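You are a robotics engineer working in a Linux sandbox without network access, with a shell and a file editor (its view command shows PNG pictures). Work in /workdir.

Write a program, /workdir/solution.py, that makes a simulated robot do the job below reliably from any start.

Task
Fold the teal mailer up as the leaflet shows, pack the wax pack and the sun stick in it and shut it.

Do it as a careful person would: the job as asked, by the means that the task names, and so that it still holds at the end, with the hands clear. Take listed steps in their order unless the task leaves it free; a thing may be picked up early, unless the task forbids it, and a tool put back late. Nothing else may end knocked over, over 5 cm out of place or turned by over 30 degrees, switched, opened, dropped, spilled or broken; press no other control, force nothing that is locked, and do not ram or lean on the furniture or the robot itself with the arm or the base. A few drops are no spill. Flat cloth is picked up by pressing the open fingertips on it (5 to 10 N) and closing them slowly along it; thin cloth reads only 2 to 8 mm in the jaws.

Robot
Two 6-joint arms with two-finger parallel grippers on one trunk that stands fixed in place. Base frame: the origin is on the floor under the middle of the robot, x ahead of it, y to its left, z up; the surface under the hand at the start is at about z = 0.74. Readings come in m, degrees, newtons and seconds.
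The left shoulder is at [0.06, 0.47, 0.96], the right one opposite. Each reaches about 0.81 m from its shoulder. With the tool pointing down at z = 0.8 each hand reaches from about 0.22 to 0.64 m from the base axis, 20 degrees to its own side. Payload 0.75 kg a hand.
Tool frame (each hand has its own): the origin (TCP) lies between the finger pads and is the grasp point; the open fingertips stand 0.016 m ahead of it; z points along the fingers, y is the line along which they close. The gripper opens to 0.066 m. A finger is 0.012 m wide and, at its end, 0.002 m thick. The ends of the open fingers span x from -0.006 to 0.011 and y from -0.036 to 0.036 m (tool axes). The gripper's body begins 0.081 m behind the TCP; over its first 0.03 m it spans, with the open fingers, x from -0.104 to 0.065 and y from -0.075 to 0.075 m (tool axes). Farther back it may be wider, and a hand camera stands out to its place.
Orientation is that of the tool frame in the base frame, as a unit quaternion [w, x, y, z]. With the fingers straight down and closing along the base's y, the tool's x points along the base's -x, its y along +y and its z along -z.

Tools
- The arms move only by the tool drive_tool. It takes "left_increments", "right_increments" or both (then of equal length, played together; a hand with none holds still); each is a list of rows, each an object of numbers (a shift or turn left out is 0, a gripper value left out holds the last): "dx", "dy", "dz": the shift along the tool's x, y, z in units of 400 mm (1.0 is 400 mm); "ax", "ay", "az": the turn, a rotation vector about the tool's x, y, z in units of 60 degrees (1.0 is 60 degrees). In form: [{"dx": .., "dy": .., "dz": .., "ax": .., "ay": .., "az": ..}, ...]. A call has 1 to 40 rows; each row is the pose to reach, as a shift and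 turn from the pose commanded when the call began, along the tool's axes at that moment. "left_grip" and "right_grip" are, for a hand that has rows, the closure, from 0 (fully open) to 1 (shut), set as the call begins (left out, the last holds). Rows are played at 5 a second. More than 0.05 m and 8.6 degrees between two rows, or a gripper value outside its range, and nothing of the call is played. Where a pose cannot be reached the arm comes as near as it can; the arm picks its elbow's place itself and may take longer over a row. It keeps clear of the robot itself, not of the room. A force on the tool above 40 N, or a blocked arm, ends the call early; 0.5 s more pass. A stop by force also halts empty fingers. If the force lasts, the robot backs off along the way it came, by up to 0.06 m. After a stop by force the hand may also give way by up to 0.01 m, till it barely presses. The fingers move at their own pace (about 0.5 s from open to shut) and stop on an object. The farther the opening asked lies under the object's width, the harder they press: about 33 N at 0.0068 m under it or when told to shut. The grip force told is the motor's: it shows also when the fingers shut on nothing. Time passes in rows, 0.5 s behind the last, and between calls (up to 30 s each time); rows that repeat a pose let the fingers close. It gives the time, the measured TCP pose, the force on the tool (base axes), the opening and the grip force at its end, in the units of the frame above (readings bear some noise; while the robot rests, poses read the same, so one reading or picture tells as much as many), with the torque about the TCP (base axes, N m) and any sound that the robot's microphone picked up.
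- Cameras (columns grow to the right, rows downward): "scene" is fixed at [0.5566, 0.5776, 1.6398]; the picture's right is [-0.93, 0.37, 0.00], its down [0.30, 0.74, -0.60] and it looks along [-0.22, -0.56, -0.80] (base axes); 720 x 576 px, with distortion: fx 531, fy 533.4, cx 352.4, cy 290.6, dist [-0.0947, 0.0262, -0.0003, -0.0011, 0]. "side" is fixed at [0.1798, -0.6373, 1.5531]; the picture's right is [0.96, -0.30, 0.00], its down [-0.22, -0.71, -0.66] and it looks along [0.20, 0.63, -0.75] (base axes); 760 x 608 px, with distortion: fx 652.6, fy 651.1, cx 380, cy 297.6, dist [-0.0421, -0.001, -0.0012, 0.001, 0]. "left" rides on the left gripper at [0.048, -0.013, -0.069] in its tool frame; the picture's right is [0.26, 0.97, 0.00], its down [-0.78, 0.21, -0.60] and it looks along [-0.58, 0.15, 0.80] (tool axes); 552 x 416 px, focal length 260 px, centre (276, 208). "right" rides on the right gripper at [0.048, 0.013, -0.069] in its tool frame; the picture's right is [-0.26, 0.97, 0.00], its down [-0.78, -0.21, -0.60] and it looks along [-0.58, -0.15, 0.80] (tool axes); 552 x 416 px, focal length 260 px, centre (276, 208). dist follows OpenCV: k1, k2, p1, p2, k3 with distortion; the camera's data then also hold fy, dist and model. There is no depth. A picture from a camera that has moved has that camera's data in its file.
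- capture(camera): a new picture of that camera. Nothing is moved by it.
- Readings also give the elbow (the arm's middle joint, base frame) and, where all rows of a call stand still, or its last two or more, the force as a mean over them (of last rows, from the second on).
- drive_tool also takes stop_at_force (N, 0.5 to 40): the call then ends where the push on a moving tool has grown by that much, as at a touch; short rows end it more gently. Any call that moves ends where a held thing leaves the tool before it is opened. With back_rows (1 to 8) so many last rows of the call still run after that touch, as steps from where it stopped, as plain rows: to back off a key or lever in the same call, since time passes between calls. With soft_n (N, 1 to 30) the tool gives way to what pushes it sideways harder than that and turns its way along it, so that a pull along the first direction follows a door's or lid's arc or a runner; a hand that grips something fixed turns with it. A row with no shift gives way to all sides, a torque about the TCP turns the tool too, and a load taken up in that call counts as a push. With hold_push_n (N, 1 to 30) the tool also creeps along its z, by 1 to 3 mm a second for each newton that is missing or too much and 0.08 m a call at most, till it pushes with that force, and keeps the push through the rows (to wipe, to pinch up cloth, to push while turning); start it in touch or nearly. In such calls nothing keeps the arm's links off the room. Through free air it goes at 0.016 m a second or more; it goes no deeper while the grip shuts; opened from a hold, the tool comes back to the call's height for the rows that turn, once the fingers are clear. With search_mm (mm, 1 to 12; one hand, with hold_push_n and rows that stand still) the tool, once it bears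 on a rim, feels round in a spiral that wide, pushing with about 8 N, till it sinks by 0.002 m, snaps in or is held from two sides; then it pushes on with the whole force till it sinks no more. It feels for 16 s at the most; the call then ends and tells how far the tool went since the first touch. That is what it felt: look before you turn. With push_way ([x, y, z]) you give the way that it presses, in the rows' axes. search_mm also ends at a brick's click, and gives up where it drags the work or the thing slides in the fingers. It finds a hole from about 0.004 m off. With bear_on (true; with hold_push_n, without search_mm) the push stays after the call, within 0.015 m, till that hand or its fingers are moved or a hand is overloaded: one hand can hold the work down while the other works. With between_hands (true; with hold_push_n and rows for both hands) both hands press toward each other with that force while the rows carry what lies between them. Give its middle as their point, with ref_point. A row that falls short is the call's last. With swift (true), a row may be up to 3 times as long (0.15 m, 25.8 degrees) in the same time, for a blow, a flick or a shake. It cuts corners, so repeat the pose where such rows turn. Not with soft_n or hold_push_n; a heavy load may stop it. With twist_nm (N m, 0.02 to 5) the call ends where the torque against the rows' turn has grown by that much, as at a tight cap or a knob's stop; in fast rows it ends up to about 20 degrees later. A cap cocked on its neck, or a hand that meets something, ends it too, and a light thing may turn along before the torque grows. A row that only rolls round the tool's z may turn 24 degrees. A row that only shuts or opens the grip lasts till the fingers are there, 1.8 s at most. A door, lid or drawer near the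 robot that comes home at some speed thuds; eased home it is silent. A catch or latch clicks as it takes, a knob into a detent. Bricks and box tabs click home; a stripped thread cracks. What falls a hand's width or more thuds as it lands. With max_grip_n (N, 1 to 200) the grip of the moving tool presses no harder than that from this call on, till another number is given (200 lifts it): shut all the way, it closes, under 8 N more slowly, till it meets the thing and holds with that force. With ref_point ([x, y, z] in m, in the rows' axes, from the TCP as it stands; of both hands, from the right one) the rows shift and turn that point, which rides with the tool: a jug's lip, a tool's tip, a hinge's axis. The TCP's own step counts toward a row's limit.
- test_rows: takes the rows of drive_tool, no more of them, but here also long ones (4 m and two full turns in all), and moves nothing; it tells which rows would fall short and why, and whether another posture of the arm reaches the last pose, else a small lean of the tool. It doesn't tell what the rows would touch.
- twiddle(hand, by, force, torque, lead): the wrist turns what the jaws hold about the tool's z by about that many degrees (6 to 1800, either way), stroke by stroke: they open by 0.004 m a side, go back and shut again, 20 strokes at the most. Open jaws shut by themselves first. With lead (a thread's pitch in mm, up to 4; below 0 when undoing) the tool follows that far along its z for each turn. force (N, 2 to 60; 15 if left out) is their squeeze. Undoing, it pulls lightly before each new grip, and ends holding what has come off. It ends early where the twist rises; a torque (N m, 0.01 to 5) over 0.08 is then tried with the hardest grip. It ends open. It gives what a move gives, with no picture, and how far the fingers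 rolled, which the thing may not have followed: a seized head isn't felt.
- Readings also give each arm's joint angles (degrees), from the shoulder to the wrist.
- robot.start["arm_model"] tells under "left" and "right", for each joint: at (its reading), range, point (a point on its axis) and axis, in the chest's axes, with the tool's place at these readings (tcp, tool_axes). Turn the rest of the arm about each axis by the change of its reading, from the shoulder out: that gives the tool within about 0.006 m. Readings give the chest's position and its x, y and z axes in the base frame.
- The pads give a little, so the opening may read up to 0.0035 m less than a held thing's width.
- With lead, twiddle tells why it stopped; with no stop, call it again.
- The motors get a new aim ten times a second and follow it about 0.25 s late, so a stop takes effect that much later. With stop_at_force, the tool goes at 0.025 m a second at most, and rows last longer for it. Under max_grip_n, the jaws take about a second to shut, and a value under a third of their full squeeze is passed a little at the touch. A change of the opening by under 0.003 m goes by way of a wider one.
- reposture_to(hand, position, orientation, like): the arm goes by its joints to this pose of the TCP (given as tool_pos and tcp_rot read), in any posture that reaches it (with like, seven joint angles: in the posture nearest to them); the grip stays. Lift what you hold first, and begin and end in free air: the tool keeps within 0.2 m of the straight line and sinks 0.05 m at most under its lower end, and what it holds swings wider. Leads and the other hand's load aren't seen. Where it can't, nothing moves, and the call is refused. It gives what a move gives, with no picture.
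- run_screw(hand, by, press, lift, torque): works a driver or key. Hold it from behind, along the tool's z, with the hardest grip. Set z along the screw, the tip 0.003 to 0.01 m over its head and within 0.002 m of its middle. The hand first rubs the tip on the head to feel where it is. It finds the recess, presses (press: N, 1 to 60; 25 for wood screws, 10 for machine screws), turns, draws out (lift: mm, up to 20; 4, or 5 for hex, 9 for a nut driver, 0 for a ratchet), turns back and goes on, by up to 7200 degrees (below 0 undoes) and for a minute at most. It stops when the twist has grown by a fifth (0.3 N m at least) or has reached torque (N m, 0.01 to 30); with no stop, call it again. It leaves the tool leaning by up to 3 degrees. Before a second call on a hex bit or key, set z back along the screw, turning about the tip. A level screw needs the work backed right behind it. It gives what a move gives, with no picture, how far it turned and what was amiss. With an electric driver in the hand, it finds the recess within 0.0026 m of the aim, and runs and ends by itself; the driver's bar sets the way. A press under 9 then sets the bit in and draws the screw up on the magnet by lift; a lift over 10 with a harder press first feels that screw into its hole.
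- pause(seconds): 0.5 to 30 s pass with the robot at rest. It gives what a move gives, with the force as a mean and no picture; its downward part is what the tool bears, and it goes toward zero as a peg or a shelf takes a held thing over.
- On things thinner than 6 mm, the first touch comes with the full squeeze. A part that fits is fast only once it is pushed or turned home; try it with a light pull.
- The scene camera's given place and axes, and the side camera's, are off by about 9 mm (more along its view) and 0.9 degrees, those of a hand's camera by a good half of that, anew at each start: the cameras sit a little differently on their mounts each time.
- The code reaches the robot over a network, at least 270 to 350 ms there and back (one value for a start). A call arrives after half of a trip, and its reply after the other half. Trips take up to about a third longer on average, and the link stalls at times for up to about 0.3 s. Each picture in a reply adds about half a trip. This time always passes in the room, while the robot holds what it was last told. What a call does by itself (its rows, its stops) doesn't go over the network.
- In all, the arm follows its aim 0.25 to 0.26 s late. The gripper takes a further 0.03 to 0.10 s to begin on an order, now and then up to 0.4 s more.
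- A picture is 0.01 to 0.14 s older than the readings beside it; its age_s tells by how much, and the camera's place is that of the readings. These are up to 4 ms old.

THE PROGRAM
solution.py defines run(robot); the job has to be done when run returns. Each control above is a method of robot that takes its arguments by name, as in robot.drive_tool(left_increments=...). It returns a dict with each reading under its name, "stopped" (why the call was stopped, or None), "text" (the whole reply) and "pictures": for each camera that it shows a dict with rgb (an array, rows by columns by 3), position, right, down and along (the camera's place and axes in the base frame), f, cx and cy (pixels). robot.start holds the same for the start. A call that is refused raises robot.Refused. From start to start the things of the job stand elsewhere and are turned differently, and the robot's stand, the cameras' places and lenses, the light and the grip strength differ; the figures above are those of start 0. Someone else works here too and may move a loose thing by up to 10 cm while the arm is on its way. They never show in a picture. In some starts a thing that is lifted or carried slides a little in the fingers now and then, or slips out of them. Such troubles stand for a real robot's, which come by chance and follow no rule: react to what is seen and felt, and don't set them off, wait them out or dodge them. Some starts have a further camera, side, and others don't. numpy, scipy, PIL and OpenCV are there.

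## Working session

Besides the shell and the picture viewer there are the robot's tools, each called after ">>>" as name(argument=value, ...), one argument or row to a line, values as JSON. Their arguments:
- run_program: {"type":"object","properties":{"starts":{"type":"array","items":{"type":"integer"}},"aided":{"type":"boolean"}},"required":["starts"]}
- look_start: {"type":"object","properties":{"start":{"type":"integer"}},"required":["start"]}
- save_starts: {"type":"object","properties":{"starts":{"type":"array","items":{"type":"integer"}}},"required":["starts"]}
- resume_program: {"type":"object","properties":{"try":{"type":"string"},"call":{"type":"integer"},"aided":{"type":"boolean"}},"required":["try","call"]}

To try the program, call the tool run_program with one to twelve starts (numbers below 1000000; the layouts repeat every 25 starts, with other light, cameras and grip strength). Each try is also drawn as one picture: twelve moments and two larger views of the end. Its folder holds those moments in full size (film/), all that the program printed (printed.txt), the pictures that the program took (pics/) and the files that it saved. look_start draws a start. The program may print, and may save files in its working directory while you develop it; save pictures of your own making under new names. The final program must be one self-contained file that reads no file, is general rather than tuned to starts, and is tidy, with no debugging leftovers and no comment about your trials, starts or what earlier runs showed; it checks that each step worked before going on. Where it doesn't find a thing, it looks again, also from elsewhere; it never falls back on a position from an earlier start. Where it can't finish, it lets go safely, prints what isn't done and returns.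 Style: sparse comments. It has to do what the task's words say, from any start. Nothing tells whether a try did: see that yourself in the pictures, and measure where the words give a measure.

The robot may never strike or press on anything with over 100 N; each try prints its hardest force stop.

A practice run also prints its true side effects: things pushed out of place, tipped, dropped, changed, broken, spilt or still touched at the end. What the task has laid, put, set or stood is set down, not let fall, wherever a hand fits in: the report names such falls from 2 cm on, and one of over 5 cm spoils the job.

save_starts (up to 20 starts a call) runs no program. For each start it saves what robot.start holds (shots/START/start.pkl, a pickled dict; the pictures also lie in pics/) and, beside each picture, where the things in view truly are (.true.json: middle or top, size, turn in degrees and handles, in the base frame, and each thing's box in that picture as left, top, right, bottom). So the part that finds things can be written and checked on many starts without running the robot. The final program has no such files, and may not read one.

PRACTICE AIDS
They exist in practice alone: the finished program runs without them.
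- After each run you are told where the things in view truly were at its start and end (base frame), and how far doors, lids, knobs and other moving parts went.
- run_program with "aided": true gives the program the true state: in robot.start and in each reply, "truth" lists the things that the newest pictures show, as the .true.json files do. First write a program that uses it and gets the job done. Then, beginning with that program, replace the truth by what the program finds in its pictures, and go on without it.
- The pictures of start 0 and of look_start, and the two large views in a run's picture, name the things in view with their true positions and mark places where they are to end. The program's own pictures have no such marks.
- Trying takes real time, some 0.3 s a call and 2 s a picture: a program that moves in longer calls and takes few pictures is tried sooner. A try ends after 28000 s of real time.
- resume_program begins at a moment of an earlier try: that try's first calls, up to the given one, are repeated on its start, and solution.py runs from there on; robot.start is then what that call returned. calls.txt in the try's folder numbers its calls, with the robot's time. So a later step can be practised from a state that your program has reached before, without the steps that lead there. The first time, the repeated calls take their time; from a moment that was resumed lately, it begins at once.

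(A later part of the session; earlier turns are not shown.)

```bash
cd /workdir; cat src/c_sight.py src/d_things.py src/d_zmailer.py
```

```text
class Picture:
    def __init__(self, camera, data):
        self.camera = camera
        self.rgb = cv2.GaussianBlur(data['rgb'].astype(np.float32), (0, 0), 0.7)
        self.focal = np.array([data['f'], data.get('fy', data['f'])])
        self.centre = np.array([data['cx'], data['cy']])
        self.dist = data.get('dist')
        u, _, v = np.linalg.svd(np.column_stack([data['right'], data['down'], data['along']]))
        self.told = pose(data['position'], u @ v)
        self.pose = self.told
        self.joints = None
        self.wood = None

    def project(self, P, C=None):
        C = self.pose if C is None else C
        q = (P - C[:3, 3]) @ C[:3, :3]
        xy = np.clip(q[..., :2] / np.maximum(q[..., 2:], 1e-4), -50, 50)
        if self.dist is not None:
            k1, k2, p1, p2, k3 = self.dist
            x, y = np.moveaxis(np.clip(xy, -1.5, 1.5), -1, 0)
            r2 = x * x + y * y
            k = 1 + r2 * (k1 + r2 * (k2 + r2 * k3))
            xy = np.stack([x * k + 2 * p1 * x * y + p2 * (r2 + 2 * x * x),
                           y * k + 2 * p2 * x * y + p1 * (r2 + 2 * y * y)], -1)
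        return xy * self.focal + self.centre

    def sample(self, uv):
        uv = uv.astype(np.float32)
        return cv2.remap(self.rgb, uv[..., 0], uv[..., 1], cv2.INTER_LINEAR, borderValue=0)

    def top_view(self, x, y, z=TABLE):
        X, Y = np.meshgrid(x, y)
        return self.sample(self.project(np.stack([X, Y, np.full_like(X, z)], -1)))

    def normals(self, P, along, outward, C=None):
        """Pixels of points on edges, and the unit normals there that point outward."""
        uv = self.project(P, C)
        t = self.project(P + MM * along, C) - uv
        n = np.c_[t[:, 1], -t[:, 0]] / (np.linalg.norm(t, axis=1, keepdims=True) + 1e-9)
        return uv, n * np.sign(np.sum(n * (self.project(P + MM * outward, C) - uv), 1))[:, None]

    def edges(self, uv, n, reach, level, inside, outside):
        """Along each normal, the nearest place where `level` falls from an inside to an outside colour."""
        k = 6
        s = np.arange(-reach - 4, reach + 4.1, 0.5)
        rgb = self.sample(uv[:, None] + n[:, None] * s[None, :, None])
        d = level(rgb)
        high, low = d[:, :-2 * k], d[:, 2 * k:]
        e = d[:, k:-k] - (high + low) / 2
        good = inside(rgb[:, :-2 * k]) & outside(rgb[:, 2 * k:])
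        good &= d[:, k - 2:-k - 2] - d[:, k + 2:-k + 2] > 0.35 * (high - low)
        at = s[k:-k - 1] + 0.5 * e[:, :-1] / np.maximum(e[:, :-1] - e[:, 1:], 1e-6)
        cost = np.where(good[:, :-1] & (e[:, :-1] > 0) & (e[:, 1:] <= 0), np.abs(at), 1e3)
        i, j = np.arange(len(uv)), cost.argmin(1)
        return uv + n * at[i, j, None], cost[i, j] <= reach


def greenness(rgb):
    return rgb[..., 1] - rgb[..., 0]


def is_teal(rgb):
    r, g, b = np.moveaxis(rgb, -1, 0)
    return (g - r > 0.13 * (g + r) + 1) & (b < 1.25 * g)


def is_warm(rgb):
    r, g, b = np.moveaxis(rgb, -1, 0)
    return (r - g > 0.03 * (g + r)) & (r > 55) & (r > 1.15 * b)


def tint(rgb):
    """Redness, blueness and brightness on a logarithmic scale."""
    r, g, b = np.log(np.moveaxis(rgb, -1, 0) + 4)
    return np.stack([r - g, b - g, g], -1)


def wood_tint(picture):
    view = picture.top_view(np.arange(0.3, 0.56, 4 * MM), np.arange(-0.45, 0.45, 4 * MM))
    return np.median(tint(view[is_warm(view)]), 0)


def colours(rgb, wood):
    """Masks of the colours that matter, told from the table's wood as this camera sees it."""
    red, blue, light = np.moveaxis(tint(rgb) - wood, -1, 0)
    lit = light > -1.0
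    masks = {'orange': lit & (red > 0.14) & (blue < -0.18),
             'white': (light > -0.55) & (blue > 0.16) & (red > -0.45),
             'blue': lit & (blue > 0.42) & (red < -0.45),
             'wood': lit & (np.abs(red) < 0.14) & (np.abs(blue) < 0.15)}
    masks['teal'] = is_teal(rgb) & ~masks['blue']
    return {name: mask.astype(np.float32) for name, mask in masks.items()}


def soft(residual, scale):
    return np.sign(residual) * scale * np.sqrt(np.log1p((residual / scale) ** 2))


def find_blank(pictures, near=None):
    """Rough pose of the flat blank, by matching its shape in top views of the table."""
    cell = 4 * MM
    x, y = np.arange(-0.15, 0.95, cell), np.arange(-0.65, 0.65, cell)
    votes = np.zeros((len(y), len(x)), np.float32)
    for picture in pictures:
        view = picture.top_view(x, y)
        votes += is_teal(view).astype(np.float32) - is_warm(view)
    grid = np.arange(-70, 71) * cell
    shape = np.float32(flat_mask(grid, grid) > 0)
    shape = 1.6 * shape - 0.6 * cv2.dilate(shape, np.ones((13, 13)))
    best = (-np.inf, None)
    for yaw in np.arange(-180, 180, 3.0) if near is None else near + np.arange(-15, 16, 1.5):
        turned = cv2.warpAffine(shape, cv2.getRotationMatrix2D((70, 70), -yaw, 1), shape.shape)
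        _, score, _, (col, row) = cv2.minMaxLoc(cv2.matchTemplate(votes, turned, cv2.TM_CCORR))
        if score > best[0]:
            best = (score, on_table(x[col + 70], y[row + 70], yaw))
    return best[1], best[0] / np.sum(shape > 0)


def view_of_blank(picture, blank, reaches=(24, 14, 8, 4, 3)):
    """The camera's pose in the flat blank's frame, its weight matrix and the number of edge points."""
    P, N = RIM_POINT[RIM_FREE], RIM_NORMAL[RIM_FREE]
    start, v = inv(blank) @ picture.pose, np.zeros(6)
    P = P + np.outer(np.sum(N * (start[:3, 3] - P), 1) < 0, UP) * 0.7 * MM
    for reach in reaches:
        uv, n = picture.normals(P, np.cross(UP, N), N, start @ nudge(v))
        seen, ok = picture.edges(uv, n, reach, greenness, is_teal, is_warm)

        def misfit(v):
            r = np.sum((picture.project(P[ok], start @ nudge(v)) - seen[ok]) * n[ok], 1)
            return np.r_[0.5 * soft(r, max(0.7, reach / 5)), v[:3] / 0.02, v[3:] / 0.08]
        fit = least_squares(misfit, v, x_scale=0.01, max_nfev=12)
        v = fit.x
    spread = inv(fit.jac.T @ fit.jac) + np.diag([0.3 * MM] * 3 + [0.001] * 3) ** 2
    return start @ nudge(v), np.linalg.cholesky(inv(spread)).T, int(np.sum(np.abs(fit.fun[:-6]) < 0.45))


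def finger_edges(width):
    """Points, directions and outward sides of the fingertips' silhouette, in the tool frame."""
    a, b = np.array([8.84, 0.16, 17.0]) * MM, np.array([-1.37, 0.0, 17.0]) * MM
    back, inner = np.array([0.18, 0.48, -1]), np.array([-0.35, 0.09, -1])
    rows = [(a + t * back, back, [1, 0.5, 0.5]) for t in np.linspace(0.003, 0.028, 12)]
    rows += [(b + t * inner, inner, [-1, -0.5, 0.3]) for t in np.linspace(0.003, 0.04, 12)]
    rows += [(a + t * (b - a), unit(b - a), [0, -0.5, 1]) for t in np.linspace(0.25, 0.75, 6)]
    P, along, outward = (np.array(column, float) for column in zip(*rows))
    return [np.vstack([A, A * [1, -1, 1]]) for A in (P + [0, width / 2, 0], along, outward)]


def camera_on_hand(picture, mount, width):
    """The hand camera's true pose in the tool frame, from the open fingertips that it sees."""
    P, along, outward = finger_edges(width)
    v = np.zeros(6)
    for reach in (45, 35, 25, 15, 10, 6, 4, 3):
        uv, n = picture.normals(P, along, outward, mount @ nudge(v))
        seen, ok = picture.edges(uv, n, reach, lambda c: -c[..., 1],
                                 lambda c: c[..., 1] < 55, lambda c: c[..., 1] > 65)

        def misfit(v):
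            r = np.sum((picture.project(P[ok], mount @ nudge(v)) - seen[ok]) * n[ok], 1)
            return np.r_[0.7 * soft(r, max(1, reach / 4)), v[:3] / [0.003, 0.003, 0.007], v[3:] / 0.005]
        fit = least_squares(misfit, v, x_scale=0.01, max_nfev=12)
        v = fit.x
    return v if np.sum(np.abs(fit.fun[:-6]) < 0.5) >= 0.75 * len(P) else None


CELL = 4 * MM
TABLE_X, TABLE_Y = np.arange(0.1, 0.85, CELL), np.arange(-0.62, 0.62, CELL)


def find_leaflet(pictures):
    """Places on the table that the leaflet stands on or hides."""
    votes = 0
    for picture in pictures:
        seen = colours(picture.top_view(TABLE_X, TABLE_Y), picture.wood)
        votes = votes + seen['white'] - seen['wood']
    mask = np.uint8((votes > 0) & (TABLE_X > 0.5))
    count, labels, stats, _ = cv2.connectedComponentsWithStats(cv2.morphologyEx(mask, cv2.MORPH_OPEN, np.ones((3, 3))))
    rows, cols = np.nonzero(np.isin(labels, [i for i in range(1, count) if stats[i, cv2.CC_STAT_AREA] > 400]))
    return np.c_[TABLE_X[cols], TABLE_Y[rows]]


def outline_score(picture, votes, polygons):
    """Sum of the votes inside the picture of these polygons."""
    uv = [picture.project(P) for P in polygons if np.min((P - picture.pose[:3, 3]) @ picture.pose[:3, 2]) > 15 * MM]
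    if not uv:
        return 0.0
    low = np.maximum(np.min([p.min(0) for p in uv], 0), 0).astype(int)
    high = np.maximum(np.max([p.max(0) for p in uv], 0) + 2, 0).astype(int)
    window = votes[low[1]:high[1], low[0]:high[0]]
    if not window.size:
        return 0.0
    mask = np.zeros(window.shape, np.uint8)
    for p in uv:
        cv2.fillConvexPoly(mask, cv2.convexHull(np.int32((p - low) * 16)), 1, shift=4)
    return float(np.sum(window * mask))


def climb(score, v, steps, rounds):
    """Coordinate search for the best score, with ever finer steps."""
    v, best = np.array(v, float), score(v)
    for scale in 0.5 ** np.arange(rounds):
        for _ in range(12):
            before = best
            for step in np.vstack([np.diag(steps), -np.diag(steps)]) * scale:
                if (trial := score(v + step)) > best:
                    v, best = v + step, trial
            if best == before:
                break
    return v, best


class Item:
    """A block, its top coloured in parts: (colour, from, to) along its length."""

    def __init__(self, name, size, parts, slot):
        self.name, self.size, self.parts, self.slot = name, np.array(size) * MM, parts, slot
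        self.corners = np.array([(x, y, z) for x in (-0.5, 0.5) for y in (-0.5, 0.5) for z in (0, 1)]) * self.size
        self.frame = None

    def patterns(self, yaw):
        x, y = np.meshgrid(*[np.arange(-15, 16) * CELL] * 2)
        u, v = x * cos(yaw) + y * sin(yaw), y * cos(yaw) - x * sin(yaw)
        out = np.maximum(np.abs(u) - self.size[0] / 2, np.abs(v) - self.size[1] / 2)
        masks = [(out < 0) & (u > a * self.size[0]) & (u < b * self.size[0]) for _, a, b in self.parts]
        masks.append((out > 6 * MM) & (out < 18 * MM))
        return [np.float32(mask / mask.sum()) for mask in masks]

    def search(self, picture):
        """Best match in a top view: score, x, y, yaw."""
        seen = colours(picture.top_view(TABLE_X, TABLE_Y, TABLE + self.size[2]), picture.wood)
        layers = [seen[colour] for colour, *_ in self.parts]
        layers.append((1 + seen['wood'] + seen['teal']) / 2 - np.sum(layers, 0) / 2)
        found = []
        for yaw in range(0, 360, 10):
            *parts, ground = [np.maximum(cv2.filter2D(layer, -1, pattern, borderType=cv2.BORDER_CONSTANT), 0)
                              for layer, pattern in zip(layers, self.patterns(yaw))]
            score = np.prod(parts, 0) ** (1 / len(parts)) * ground ** 2
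            _, best, _, (col, row) = cv2.minMaxLoc(score)
            found.append((best, TABLE_X[col], TABLE_Y[row], yaw))
        return max(found)

    def find(self, pictures):
        """Sets the item's frame from the pictures; tells whether they show it."""
        match, *v = max(self.search(picture) for picture in pictures)
        self.match = match
        if match < 0.36:
            return False
        votes = []
        for picture in pictures:
            seen = colours(picture.rgb, picture.wood)
            votes.append(sum(seen[colour] for colour, *_ in self.parts) - seen['wood'] - seen['teal'])

        def score(v):
            block = [place(on_table(*v), self.corners)]
            return sum(outline_score(picture, vote, block) for picture, vote in zip(pictures, votes))
        self.frame = on_table(*climb(score, v, (4 * MM, 4 * MM, 6), 4)[0])
        return True


def items():
    return [Item('sun stick', (74, 34, 18), [('white', -0.5, 0.2), ('blue', 0.2, 0.5)], -27),
            Item('wax pack', (70, 48, 20), [('orange', -0.5, 0.5)], 23)]


def first_hits(poses, eye, P):
    """How far along the rays from `eye` through the points the nearest panel lies, in units of their lengths."""
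    back = inv(poses)
    start = back[:, None, :3, :3] @ eye + back[:, None, :3, 3]
    way = (P - eye) @ back[:, :3, :3].transpose(0, 2, 1)
    t = (CARD / 2 * MM - start[..., 2]) / (way[..., 2] + 1e-12)
    hit = (t > 0) & (panel_at(start + t[..., None] * way) == np.arange(len(poses))[:, None])
    return np.where(hit, t, np.inf).min(0)


def seen_rim(picture, C, poses):
    """The rim points that can show as edges: indices, places, pixels and outward normals in the picture."""
    R, eye = poses[RIM_PANEL, :3, :3], C[:3, 3]
    P = np.einsum('nij,nj->ni', R, RIM_POINT) + poses[RIM_PANEL, :3, 3]
    outward, face = np.einsum('nij,nj->ni', R, RIM_NORMAL), R[:, :, 2]
    distance = np.linalg.norm(P - eye, axis=1)
    facing = np.sum((eye - P) * face, 1) / distance
    uv = picture.project(P, C)
    ok = ((P - eye) @ C[:3, 2] > 0.03) & np.all((uv > 4) & (uv < np.array(picture.rgb.shape[1::-1]) - 5), 1)
    ok &= np.abs(facing) * 0.04 / distance * picture.focal[0] > 3
    ok &= first_hits(poses, eye, P - 2 * MM * outward) > 1 - 4 * MM / distance
    behind = first_hits(poses, eye, P + 3 * MM * outward)
    ok &= np.isinf(behind) | (RIM_CUT & (behind > 1 + 4 * MM / distance) & (distance < 0.4))
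    P = P[ok] + np.sign(facing[ok, None]) * face[ok] * 0.9 * MM
    if not ok.any():
        return ok, P, P[:, :2], P[:, :2]
    return (ok, P, *picture.normals(P, np.cross(face[ok], outward[ok]), outward[ok], C))


class Mailer:
    """Where the mailer lies and how far each crease is folded."""

    def __init__(self, frame):
        self.frame = frame
        self.folds = dict.fromkeys(HINGES, 0.0)
        self.doubts = dict.fromkeys(HINGES, 0.0)
        self.offsets = {}

    def fit(self, pictures, worked):
        self.folds.update(worked)
        self.match_outline(pictures)
        self.match_edges(pictures, worked)

    def match_outline(self, pictures):
        """Rough search for the place and the creases at which the panels cover the most teal and the least table."""
        teal, wood = [], []
        for picture in pictures:
            seen = colours(picture.rgb, picture.wood)
            area = (np.linalg.norm(picture.pose[:3, 3] - self.frame[:3, 3]) / picture.focal[0] / MM) ** 2
            teal.append(seen['teal'] * area)
            wood.append(seen['wood'] * area)
        both = [a - b for a, b in zip(teal, wood)]

        def score(v, votes=both, **change):
            poses = panel_poses(on_table(*v), {**self.folds, **change})
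            sheets = [place(T, panel[3]) for T, panel in zip(poses, PANELS.values())]
            return sum(outline_score(picture, vote, sheets) for picture, vote in zip(pictures, votes))
        v = np.r_[self.frame[:2, 3], yaw_of(self.frame)]
        if score(v, wood) > 0.2 * score(v, teal):
            shifts = np.arange(-120, 121, 40) * MM
            seeds = [v + (x, y, yaw) for x in shifts for y in shifts for yaw in range(-60, 61, 20)]
            found = [climb(score, seed, (16 * MM, 16 * MM, 8), 2) for seed in [v] + sorted(seeds, key=score)[-3:]]
            v = max(found, key=lambda match: match[1])[0]
        v, _ = climb(score, v, (8 * MM, 8 * MM, 4), 3)
        for name in HINGES:
            expected = self.folds[name]
            angles = [a for a in expected + np.arange(-140, 141, 7.0) if -15 < a < 140]
            self.folds[name] = max(angles, key=lambda a: score(v, **{name: a}) - PULL * min(abs(a - expected), 30))
        self.frame = on_table(*climb(score, v, (4 * MM, 4 * MM, 2), 2)[0])

    def match_edges(self, pictures, worked):
        """Gauss-Newton on the frame, the creases and a small slack of each camera."""
        count = 6 + len(HINGES)
        slack = {True: [1.5 * MM] * 3 + [0.005] * 3, False: [MM] * 3 + [0.001] * 3}
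        spread = np.r_[5 * MM, 5 * MM, MM, 0.01, 0.01, 0.1, np.radians([12 if name in worked else 5 for name in HINGES]),
                       np.ravel([slack[picture.camera in HANDS] for picture in pictures])]
        v, start = np.zeros(len(spread)), np.array([self.folds[name] for name in HINGES])
        for reach in (8, 8, 6, 6, 4, 4, 2.5, 2.5):
            frame = pose(self.frame[:3, 3] + v[:3], turn(v[3:6]) @ self.frame[:3, :3])
            folds = dict(zip(HINGES, start + np.degrees(v[6:count])))
            poses = panel_poses(frame, folds)
            points = np.array([place(T, panel[1]) for T, panel in zip(poses, PANELS.values())])[1:]
            axes = np.array([T[:3, :3] @ panel[2] for T, panel in zip(poses, PANELS.values())])[1:]
            H, g = np.diag(spread ** -2), -v / spread ** 2
            for index, picture in enumerate(pictures):
                own = slice(count + 6 * index, count + 6 * index + 6)
                C = pose(picture.pose[:3, 3] + v[own][:3], turn(v[own][3:]) @ picture.pose[:3, :3])
                ok, P, uv, n = seen_rim(picture, C, poses)
                if not ok.any():
                    continue
                slope = np.stack([np.sum((picture.project(P + MM * e, C) - uv) * n, 1) for e in np.eye(3)], 1) / MM
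                scale = np.maximum(np.linalg.norm(slope, axis=1) * MM, 0.6)
                seen, found = picture.edges(uv, n, int(np.ceil(reach * min(scale.max(), 3))), greenness, is_teal, is_warm)
                miss = np.sum((seen - uv) * n, 1)
                J = np.zeros((len(P), len(v)))
                J[:, :3], J[:, 3:6] = slope, np.cross(P - frame[:3, 3], slope)
                J[:, 6:count] = np.sum(np.cross(axes, P[:, None] - points) * slope[:, None], 2) * RIM_HINGES[ok]
                J[:, own] = -np.c_[slope, np.cross(P - C[:3, 3], slope)]
                weight = found * np.maximum(1 - (miss / scale / reach) ** 2, 0) ** 2 / (2 * scale) ** 2
                H, g = H + J.T @ (weight[:, None] * J), g + J.T @ (weight * miss)
            v = v + np.linalg.solve(H, g)
        self.frame = on_table(*(self.frame[:2, 3] + v[:2]), yaw_of(self.frame) + np.degrees(v[5]))
        self.folds = dict(zip(HINGES, start + np.degrees(v[6:count])))
        self.slack = v[count:].reshape(-1, 6)
        self.doubts = dict(zip(HINGES, np.degrees(np.sqrt(np.diag(inv(H))[6:count]))))


PULL = 8
```

```bash
cd /workdir; cat dev.py build.py lg.sh mm.py x1.py; cat vis.py
```

```text
# ---- development only ----
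import pickle, base64, zlib, sys, time
np.set_printoptions(precision=1, suppress=True, linewidth=170)
NAMES = {'front wall': ('F', 'front'), 'back wall': ('B', 'back'), 'lid': ('Lid', 'lid'), 'tuck flap': ('Tk', 'tuck')}
for _h in HANDS:
    for _n, _k, _p in (('front ear', 'fe', 'front ear'), ('back ear', 'be', 'back ear'), ('outer wall', 'o', 'outer'), ('wall top', 't', 'top'), ('inner wall', 'i', 'inner'), ('lid wing', 'w', 'wing')):
        NAMES[_h + ' ' + _n] = (_h[0] + _k, _h + ' ' + _p)
SHORT = {p: k for k, p in NAMES.values()}
USE_TRUTH = False; WATCH = []; STOP = None; LOG = []; LAST = {}; OUT = open('full.txt', 'w')
_print = print
def note(*a): _print(*a, file=OUT, flush=True)
def say(*a): _print(*a); note(*a)
def where(depth=2):
    f = sys._getframe(depth)
    while f.f_code.co_name in ('call', 'drive', 'move', 'go', '_go', 'spy_go', 'grip', 'settle', 'bear', 'lift', 'together', 'spy_observe'): f = f.f_back
    return f'{f.f_code.co_name}:{f.f_lineno}'
class Spy:
    def __init__(s, robot, calls=0):
        s.robot = robot; s.start = robot.start; s.Refused = robot.Refused; s.calls = calls; s.truth = {}; s.shots = 0; s.clock = 0
    def __getattr__(s, name):
        def call(**kw):
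            r = getattr(s.robot, name)(**kw); s.calls += 1; s.clock = r.get('clock', s.clock)
            if name == 'capture':
                s.shots += 1
                for t in r.get('truth') or []: s.truth[t['name']] = t
            else:
                s.truth = {}
                if r['stopped']: (note if 'left the tool' in r['stopped'] else say)(f'   [{s.calls}] STOP', where(), r['stopped'][:150])
                if r.get('heard'): note(f'   [{s.calls}] HEARD', where(), r['heard'])
            return r
        return call
def true_mailer(T):
    m = T.get('teal mailer')
    return (on_table(m['centre'][0], m['centre'][1], m['yaw'] + 90) if m else None), {NAMES[n[12:]][1]: t['now'] for n, t in T.items() if 'now' in t}
def xyz(F): return f'{F[0, 3] * 1000:.0f} {F[1, 3] * 1000:.0f} {yaw_of(F):.0f}'
def light(p): return {k: v for k, v in p.__dict__.items() if k != 'rgb'}
_observe = Job.observe
def spy_observe(job, worked=None):
    before = (job.frame.copy(), dict(job.folds)); t0 = time.time(); _observe(job, worked); spy = job.rig.robot
    F, K = true_mailer(spy.truth); tag = where()
    LOG.append(dict(kind='observe', tag=tag, call=spy.calls, shot=spy.shots, before=before, worked=worked, pictures=[light(p) for p in job.pictures], truth=dict(spy.truth), after=(job.frame.copy(), dict(job.folds))))
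    pickle.dump(LOG, open('obs.pkl', 'wb'))
    err = ''
    if F is not None:
        e = inv(F) @ job.frame; err = f' || err {e[0, 3] * 1000:.1f} {e[1, 3] * 1000:.1f} {yaw_of(e):.1f} ' + ' '.join(f'{SHORT[k]}{job.folds[k] - v:+.0f}' for k, v in K.items() if abs(job.folds[k] - v) > 5)
    if USE_TRUTH:
        job.folds.update(K); err = err if USE_TRUTH > 1 else ''
        if F is not None: job.mailer.frame = F
    K = {**job.folds, **K}; shown = {k: v for k, v in K.items() if abs(v - LAST.get(k, 0)) > 3}; LAST.update(shown)
    note(f'[{spy.calls}] {tag}', ' '.join(f'{SHORT[k]}={v:.0f}' for k, v in shown.items()), '|', xyz(job.frame if F is None else F), err)
Job.observe = spy_observe
_find = Item.find
def spy_find(item, pictures):
    ok = _find(item, pictures); spy = JOB[0].rig.robot; t = spy.truth.get(item.name)
    LOG.append(dict(kind='item', name=item.name, call=spy.calls, shot=spy.shots, pictures=[light(p) for p in pictures], truth=dict(spy.truth), frame=JOB[0].frame.copy()))
    err = ''
    if t and ok:
        T = on_table(*t['centre'][:2], t['yaw']); e = inv(T) @ item.frame; err = f"|| err {e[0, 3] * 1000:.1f} {e[1, 3] * 1000:.1f} {wrap(2 * yaw_of(e)) / 2:.1f} z={t['centre'][2]} tilt={t['tilt']} box: {xyz(inv(JOB[0].frame) @ T)}"
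    note(f'   [{spy.calls}] {item.name} {item.match:.2f}', xyz(item.frame) if ok else 'NOT FOUND', err)
    return ok
Item.find = spy_find
_go = Hand.go
def spy_go(hand, *way, **options):
    _go(hand, *way, **options); tag = where()
    if tag.split(':')[0] in WATCH:
        job = hand.job; s = [1, hand.side, 1]; spy = job.rig.robot
        line = f'     [{spy.calls}] {tag} {hand.name[0]} tip {hand.tip()} miss {job.rig.miss(hand.name) @ job.frame[:3, :3] * s / MM} f {np.round(hand.arm.force @ job.frame[:3, :3] * s)} w {hand.arm.width / MM:.1f}'
        for c in (hand.name, 'scene'): job.rig.look(c)
        F, K = true_mailer(spy.truth); shown = {k: v for k, v in K.items() if abs(v - LAST.get(k, 0)) > 3}; LAST.update(shown)
        note(line, ' '.join(f'{SHORT[k]}={v:.0f}' for k, v in shown.items()), '|', '' if F is None else xyz(F) + '/' + str(spy.truth['teal mailer']['tilt']))
Hand.go = spy_go
JOB = []
def checkpoint(job, index):
    rig = job.rig
    st = dict(calls=rig.robot.calls, index=index, rig={k: v for k, v in rig.__dict__.items() if k not in ('robot', 'arms', 'views')}, arms={h: a.__dict__ for h, a in rig.arms.items()},
              mailer=job.mailer.__dict__, items=[i.frame for i in job.items], job={k: v for k, v in job.__dict__.items() if k not in ('rig', 'hands', 'left', 'right', 'items', 'mailer', 'pictures')})
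    pickle.dump(st, open(f'ck_{index}.pkl', 'wb'))
def restore(robot):
    st = pickle.loads(zlib.decompress(base64.b64decode(STATE)))
    rig = Rig.__new__(Rig); rig.__dict__.update(st['rig']); rig.robot = Spy(robot, st['calls']); rig.arms = {}; rig.views = []
    for h, d in st['arms'].items(): rig.arms[h] = Arm.__new__(Arm); rig.arms[h].__dict__.update(d)
    real = globals()['Rig']; globals()['Rig'] = lambda robot: rig; job = Job(robot); globals()['Rig'] = real
    job.mailer.__dict__.update(st['mailer']); job.__dict__.update(st['job'])
    for i, f in zip(job.items, st['items']): i.frame = f
    return job, st['index']
class Done(Exception): pass
_attempt = Job.attempt
COUNT = [0, 0]
def spy_attempt(job, what, *a, **k):
    index = COUNT[0]; COUNT[0] += 1
    if index < COUNT[1]: return True
    checkpoint(job, index); note(f'== {index} {what} (call {job.rig.robot.calls}, {job.rig.robot.clock:.0f} s)')
    if STOP is not None and index >= STOP: raise Done
    return _attempt(job, what, *a, **k)
Job.attempt = spy_attempt
def print(*a): say(f'[{JOB[0].rig.robot.calls}]', *a)
def run(robot):
    job, COUNT[1] = restore(robot) if 'STATE' in globals() else (Job(Spy(robot)), 0)
    JOB.append(job)
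    try: work(job)
    except Done: pass
    say('calls', job.rig.robot.calls, 'clock', job.rig.robot.clock, ' '.join(f'{SHORT[k]}={v:.0f}' for k, v in {**job.folds, **LAST}.items()))
#!/usr/bin/env python3
"""build.py final | build.py 'python settings' [run_prefix index] -> solution.py"""
import sys,glob,base64,zlib,pickle
src=''.join(open(f).read() for f in sorted(glob.glob('/workdir/src/[a-z]_*.py')))
if sys.argv[1]!='final':
    src+=open('/workdir/dev.py').read()
    if len(sys.argv)>2:
        d=glob.glob(f'/workdir/runs/{sys.argv[2]}*/ck_{sys.argv[3]}.pkl')[0]; b=open(d,'rb').read()
        src+='STATE = %r\n'%base64.b64encode(zlib.compress(b)).decode(); print(d.split('/')[-2],'call',pickle.loads(b)['calls'])
    src+=(open(sys.argv[1]).read() if sys.argv[1].endswith('.py') else sys.argv[1])+'\n'
compile(src,'s','exec'); open('/workdir/solution.py','w').write(src)
#!/bin/bash
# lg.sh run [from-stage]: compact log
f=$(ls -d /workdir/runs/$1* | tail -1)/full.txt
awk -v s="${2:-0}" '/^== /{on=($2>=s)} on||s==0' $f | grep -v -E "${3:-^   \[[0-9]+\] (sun|wax)}" | sed -E 's/ \(the readings.*//; s/stopped in row/row/' | cut -c1-${4:-170}
#!/usr/bin/env python3
"""mm.py run n [cols] [width] [pattern] [skip]: last n pictures; fixed-camera ones are cropped round the mailer."""
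import sys,glob,json,cv2,numpy as np
run=sorted(glob.glob(f'/workdir/runs/{sys.argv[1]}*'))[-1]; a=sys.argv[2:]+[None]*5
n=int(a[0]); cols=int(a[1] or 4); W=int(a[2] or 400); pat=a[3] or ''; skip=int(a[4] or 0)
fs=[f for f in sorted(glob.glob(run+'/pics/*.png'),key=lambda f:int(f.split('/')[-1].split('_')[0])) if any(p in f.split('/')[-1] for p in pat.split(','))]; fs=fs[len(fs)-n-skip:len(fs)-skip] if len(fs)>=n+skip else fs
T=[]
for f in fs:
    im=cv2.imread(f); name=f.split('/')[-1][:-4]
    if 'scene' in name or 'side' in name:
        d=json.load(open(f[:-4]+'.json')); p=np.array([0.39,0,0.8])-d['position']; z=p@d['along']
        c=np.array([p@d['right'],p@d['down']])/z*d['f']+[d['cx'],d['cy']]; w=0.56/z*d['f']
        M=np.array([[W/w,0,W/2-c[0]*W/w],[0,W/w,W*3/8-c[1]*W/w]]); im=cv2.warpAffine(im,M,(W,W*3//4),flags=cv2.INTER_CUBIC)
    else: im=cv2.resize(im,(W,W*3//4),interpolation=cv2.INTER_AREA)
    im=np.uint8(255*(im/255.)**0.7); cv2.putText(im,name,(2,12),0,0.45,(0,255,255),1); T.append(im)
while len(T)%cols: T.append(T[0]*0)
cv2.imwrite('/workdir/tmp/m.png',np.vstack([np.hstack(T[i:i+cols]) for i in range(0,len(T),cols)]))
def run(robot):
    job, _ = restore(robot); JOB.append(job); job.mailer = Mailer(job.frame)
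    for A, w, f, speed in (((-100, 40, 0), 0, 10, 40), ((-100, 40, 0), 66, 10, 40), ((-90, 40, 180), 0, 10, 40), ((-90, 18, 180), 0, 10, 40), ((-90, 18, 180), 0, 4, 40), ((0, 0, 0), 0, 8, 40), ((0, 0, 0), 40, 8, 40), ((-90, 30, 90), 0, 8, 40)):
        try:
            for hand in job.hands.values(): hand.aside(A, jaws=w)
            yaw = yaw_of(job.frame); c = place(job.frame, [0.045, 0, 0])[:2] / MM; end = np.array([420, 0]); angle = 40; spread = 92
            end = c + (end - c) * min(1, 25 / np.linalg.norm(end - c))
            def spot(hand, t, z, push=0):
                a = angle * (t - 0.5); p = c + t * (end - c) + hand.side * spread * np.array([-sin(a), cos(a)])
                return hand.at((p[0], hand.side * p[1], z), A, push=-push * UP, frame=BASE)
            job.together(lambda hand: spot(hand, 0, 60), speed=150)
            job.together(lambda hand: [spot(hand, 0, 10), spot(hand, 0, 5), spot(hand, 0, 5, f)], speed=60)
            p0 = [place(inv(job.frame) @ h.arm.now, TIP) / MM for h in job.hands.values()]; f0 = [h.arm.force for h in job.hands.values()]
            job.together(lambda hand: [spot(hand, t, 5, f) for t in np.linspace(0.2, 1, 5)], speed=speed, hold=1)
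            T1 = [h.arm.now for h in job.hands.values()]; miss = [job.rig.miss(h) / MM for h in HANDS]
            job.together(lambda hand: [spot(hand, 1, 7), spot(hand, 1, 60)], speed=60)
            job.mailer.frame = on_table(*end * MM, yaw + angle / 2) @ nudge([-0.045, 0, 0, 0, 0, 0])
            for hand in job.hands.values(): hand.aside()
            job.observe()
            say(A, w, f, 'turned', round(wrap(yaw_of(job.frame) - yaw)), 'z', np.array([p[2] for p in p0]), 'slip', [np.round((place(inv(job.frame) @ T, TIP) / MM - p)[:2]) for T, p in zip(T1, p0)], 'miss', np.round(miss)[:, :2].tolist(), 'f', np.round(f0)[:, 2])
        except Trouble as t: say(A, t); job.withdraw()
exec(open('/workdir/load.py').read())
import re,sys
exec(re.search(r"NAMES = \{'front wall.*?SHORT = .*?\n",open('/workdir/dev.py').read(),re.S).group(0))
def true_mailer(T):
    m = T.get('teal mailer')
    return (on_table(m['centre'][0], m['centre'][1], m['yaw'] + 90) if m else None), {NAMES[n[12:]][1]: t['now'] for n, t in T.items() if 'now' in t}
def records(run,kind='observe'):
    d=sorted(glob.glob(f'/workdir/runs/{run}*'))[-1]; L=pickle.load(open(d+'/obs.pkl','rb'))
    fs=sorted(glob.glob(d+'/pics/*.png'),key=lambda f:int(f.split('/')[-1].split('_')[0])); meta=[json.load(open(f[:-4]+'.json')) for f in fs]
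    off=len(fs)-max(r['shot'] for r in L)
    for r in L:
        if r['kind']!=kind: continue
        def pics(r=r):
            P=[]
            for q in r['pictures']:
                c=[i for i,(f,m) in enumerate(zip(fs,meta)) if f.endswith(q['camera']+'.png') and np.abs(np.array(m['position'])-q['told'][:3,3]).max()<2e-4 and i<r['shot']+first]
                p=Picture.__new__(Picture); p.__dict__.update(q); p.rgb=cv2.GaussianBlur(cv2.imread(fs[c[-1]])[...,::-1].astype(np.float32),(0,0),0.7); P.append(p)
            return P
        first=sum(f.split('/')[-1].startswith('000_') for f in fs)
        r['pics']=pics; yield r
def draw(p,frame,folds,W=400):
    im=np.uint8(255*(np.clip(p.rgb[...,::-1],0,255)/255)**0.75).copy(); ok,P,uv,n=seen_rim(p,p.pose,panel_poses(frame,folds))
    if p.camera in HANDS: M=np.array([[W/552,0,0],[0,W/552,0]])
    else:
        c=p.project(frame[:3,3]+[0.02,0,0.04]); k=W/(0.5*p.focal[0]/np.linalg.norm(p.pose[:3,3]-frame[:3,3])); M=np.array([[k,0,W/2-k*c[0]],[0,k,W*3/8-k*c[1]]])
    im=cv2.warpAffine(im,M,(W,W*3//4),flags=cv2.INTER_CUBIC)
    for u in uv@M[:,:2].T+M[:,2]: cv2.circle(im,tuple(np.int32(np.round(u))),1,(0,0,255),-1)
    return im
if __name__=='__main__':
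    for run in sys.argv[1].split(','):
        t0=time.time(); n=0; E=[]; off=None; SL=[]
        for r in records(run):
            if len(sys.argv)>2 and str(r['call']) not in sys.argv[2].split(','): continue
            F,K=true_mailer(r['truth']); m=Mailer(r['before'][0]); m.folds=dict(r['before'][1]); P=r['pics']()
            m.fit(P,r['worked'] or {}); n+=1; SL.append(m.slack[-2:]*[1e3,1e3,1e3,57,57,57])
            if len(sys.argv)>2: E.append(np.hstack([draw(p,m.frame,m.folds) for p in P]))
            if F is None: continue
            if off is None: off=(m.frame[:3,3]-F[:3,3])*(len(sys.argv)<3)
            e=inv(shifted(F,off))@m.frame; bad=' '.join(f'{SHORT[k]}{m.folds[k]:.0f}({v:.0f})±{m.doubts[k]:.0f}' for k,v in K.items() if abs(m.folds[k]-v)>6)
            if bad or np.hypot(*e[:2,3])>2.2*MM or abs(yaw_of(e))>1.2 or E: print(r['call'],r['tag'].split(':')[0],f'{e[0,3]*1e3:.1f} {e[1,3]*1e3:.1f} {yaw_of(e):.1f}',bad)
        print(run,n,'fits',round((time.time()-t0)/n,1),'s each; slack rms',np.sqrt(np.mean(np.square(SL),0)).round(1).tolist())
        if E: cv2.imwrite('/workdir/tmp/m.png',np.vstack(E))
```

View /workdir/start0/pics/000_side.png

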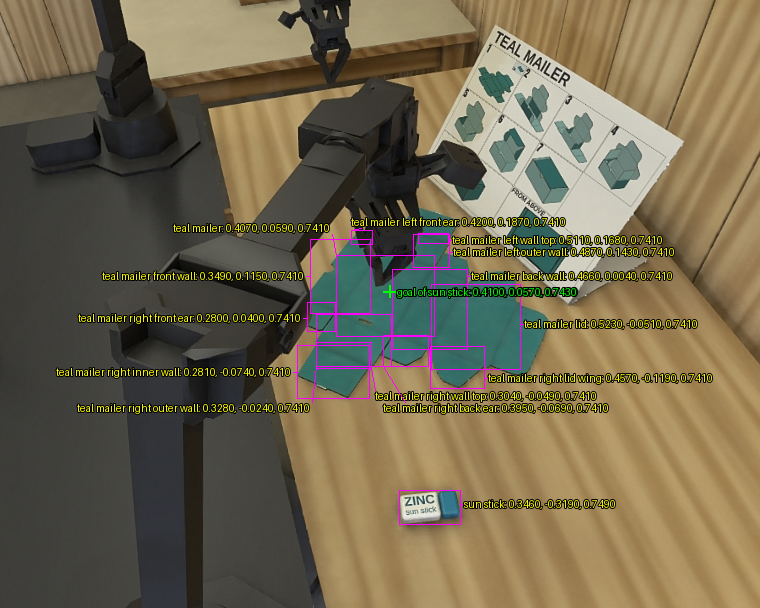

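```bash
cd /workdir; ./lg.sh 045_start3 | head -120; ls runs/045_start3
```

```text
== 0 finding the mailer (call 0, 0 s)
[38] survey:910  | 505 -101 -175 
== 1 making room for the sun stick (call 38, 66 s)
[55] park:1331  | 505 -101 -175 
== 2 making room for the wax pack (call 55, 103 s)
[75] park:1331  | 505 -101 -175 
[83] seek:1248  | 505 -101 -175 
== 3 raising the back wall (call 83, 172 s)
[96] stroke:953  | 472 -15 -172 
[107] stroke:953  | 463 -2 -171 
[118] stroke:953  | 471 37 -145 
[129] stroke:953  | 454 29 -145 
[140] stroke:953  | 463 45 -130 
[151] stroke:953  | 444 38 -130 
[162] stroke:953  | 448 52 -116 
[173] stroke:953  | 459 56 -100 
[184] stroke:953  | 425 46 -102 
[184] raising the back wall: the mailer does not follow the hands
[196] attempt:853  | 425 46 -102 
[209] stroke:953  | 436 55 -86 
[220] stroke:953  | 416 47 -86 
[231] stroke:953  | 424 50 -74 
[242] stroke:953  | 404 44 -75 
[253] stroke:953  | 409 49 -63 
[264] stroke:953  | 411 45 -59 
[275] stroke:953  | 408 41 -40 
[286] stroke:953  | 384 32 -40 
[297] stroke:953  | 385 24 -22 
[297] raising the back wall: the mailer does not follow the hands
[306] attempt:853  | 385 24 -22 
[318] stroke:953  | 377 17 -15 
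[329] stroke:953  | 370 13 -10 
[340] stroke:953  | 367 9 -7 
[351] stroke:953  | 365 7 -5 
[358] get_ready:1058  | 365 7 -5 
[373] lift_wall:1005 lw=14 | 366 8 -5 
[388] lift_wall:1017 B=31 | 366 8 -5 
[401] raise_wall:1069 B=78 | 365 8 -5 
== 4 raising the front wall (call 401, 703 s)
[413] stroke:953  | 407 4 -1 
[420] get_ready:1058  | 407 4 -1 
[433] lift_wall:1005 B=74 lfe=15 | 407 4 -1 
[447] lift_wall:1017 F=20 Lid=16 | 407 4 -1 
[464] raise_wall:1069 F=78 lfe=4 | 409 3 -1 
== 5 folding the left ears (call 464, 818 s)
[471] fold_ears:1102  | 409 3 -1 
[485] fold_ears:1109 B=62 lbe=81 | 409 3 -1 
[498] fold_ears:1114 lfe=83 | 409 3 -1 
== 6 folding the right ears (call 498, 880 s)
[506] fold_ears:1102  | 409 3 -1 
[517] fold_ears:1109 F=66 rbe=83 | 409 3 -1 
[528] fold_ears:1114 rfe=80 | 410 3 -1 
== 7 folding the right side (call 528, 945 s)
[537] fold_side:1218  | 410 3 -1 
[547] clamp_front:1141 F=89 | 392 3 -1 
[558] push_back_upright:1160 B=79 Lid=12 | 392 4 0 
[570] fold_side:1224 ro=44 rt=8 ri=7 rfe=84 | 392 4 0 
[589] fold_side:1232 ro=51 rt=36 ri=69 rfe=80 | 392 2 0 
[597] fold_side:1218  | 392 2 0 
[609] clamp_front:1141 B=75 rfe=85 | 391 3 0 
[620] push_back_upright:1160 B=79 | 391 3 0 
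   [623] STOP roll_side:1187 row 22 (right hand): the force on the tool passed its limit at 40 N
[623] folding the right side: a move was stopped: row 22 (right hand): the force on the tool passed its limit at 40 N
[635] attempt:853 ri=66 rfe=80 | 398 -8 1 
[643] fold_side:1218  | 398 -8 1 
[651] folding the right side: the front wall is not between the fingers
[660] attempt:853  | 398 -8 1 
[667] fold_side:1218  | 398 -8 1 
[675] folding the right side: the front wall is not between the fingers
[684] attempt:853  | 400 -8 1 
[684] Not done: folding the right side; folding the left side; packing the sun stick; packing the wax pack; folding the wings and the tuck; shutting the lid
calls 684 clock 1247.3 F=89 B=79 Lid=12 Tk=1 lo=0 lt=1 li=1 lfe=83 lbe=81 lw=14 ro=51 rt=36 ri=66 rfe=80 rbe=83 rw=1
calls.txt
ck_0.pkl
ck_1.pkl
ck_2.pkl
ck_3.pkl
ck_4.pkl
ck_5.pkl
ck_6.pkl
ck_7.pkl
film
film.png
full.txt
obs.pkl
pics
printed.txt
solution.py
```

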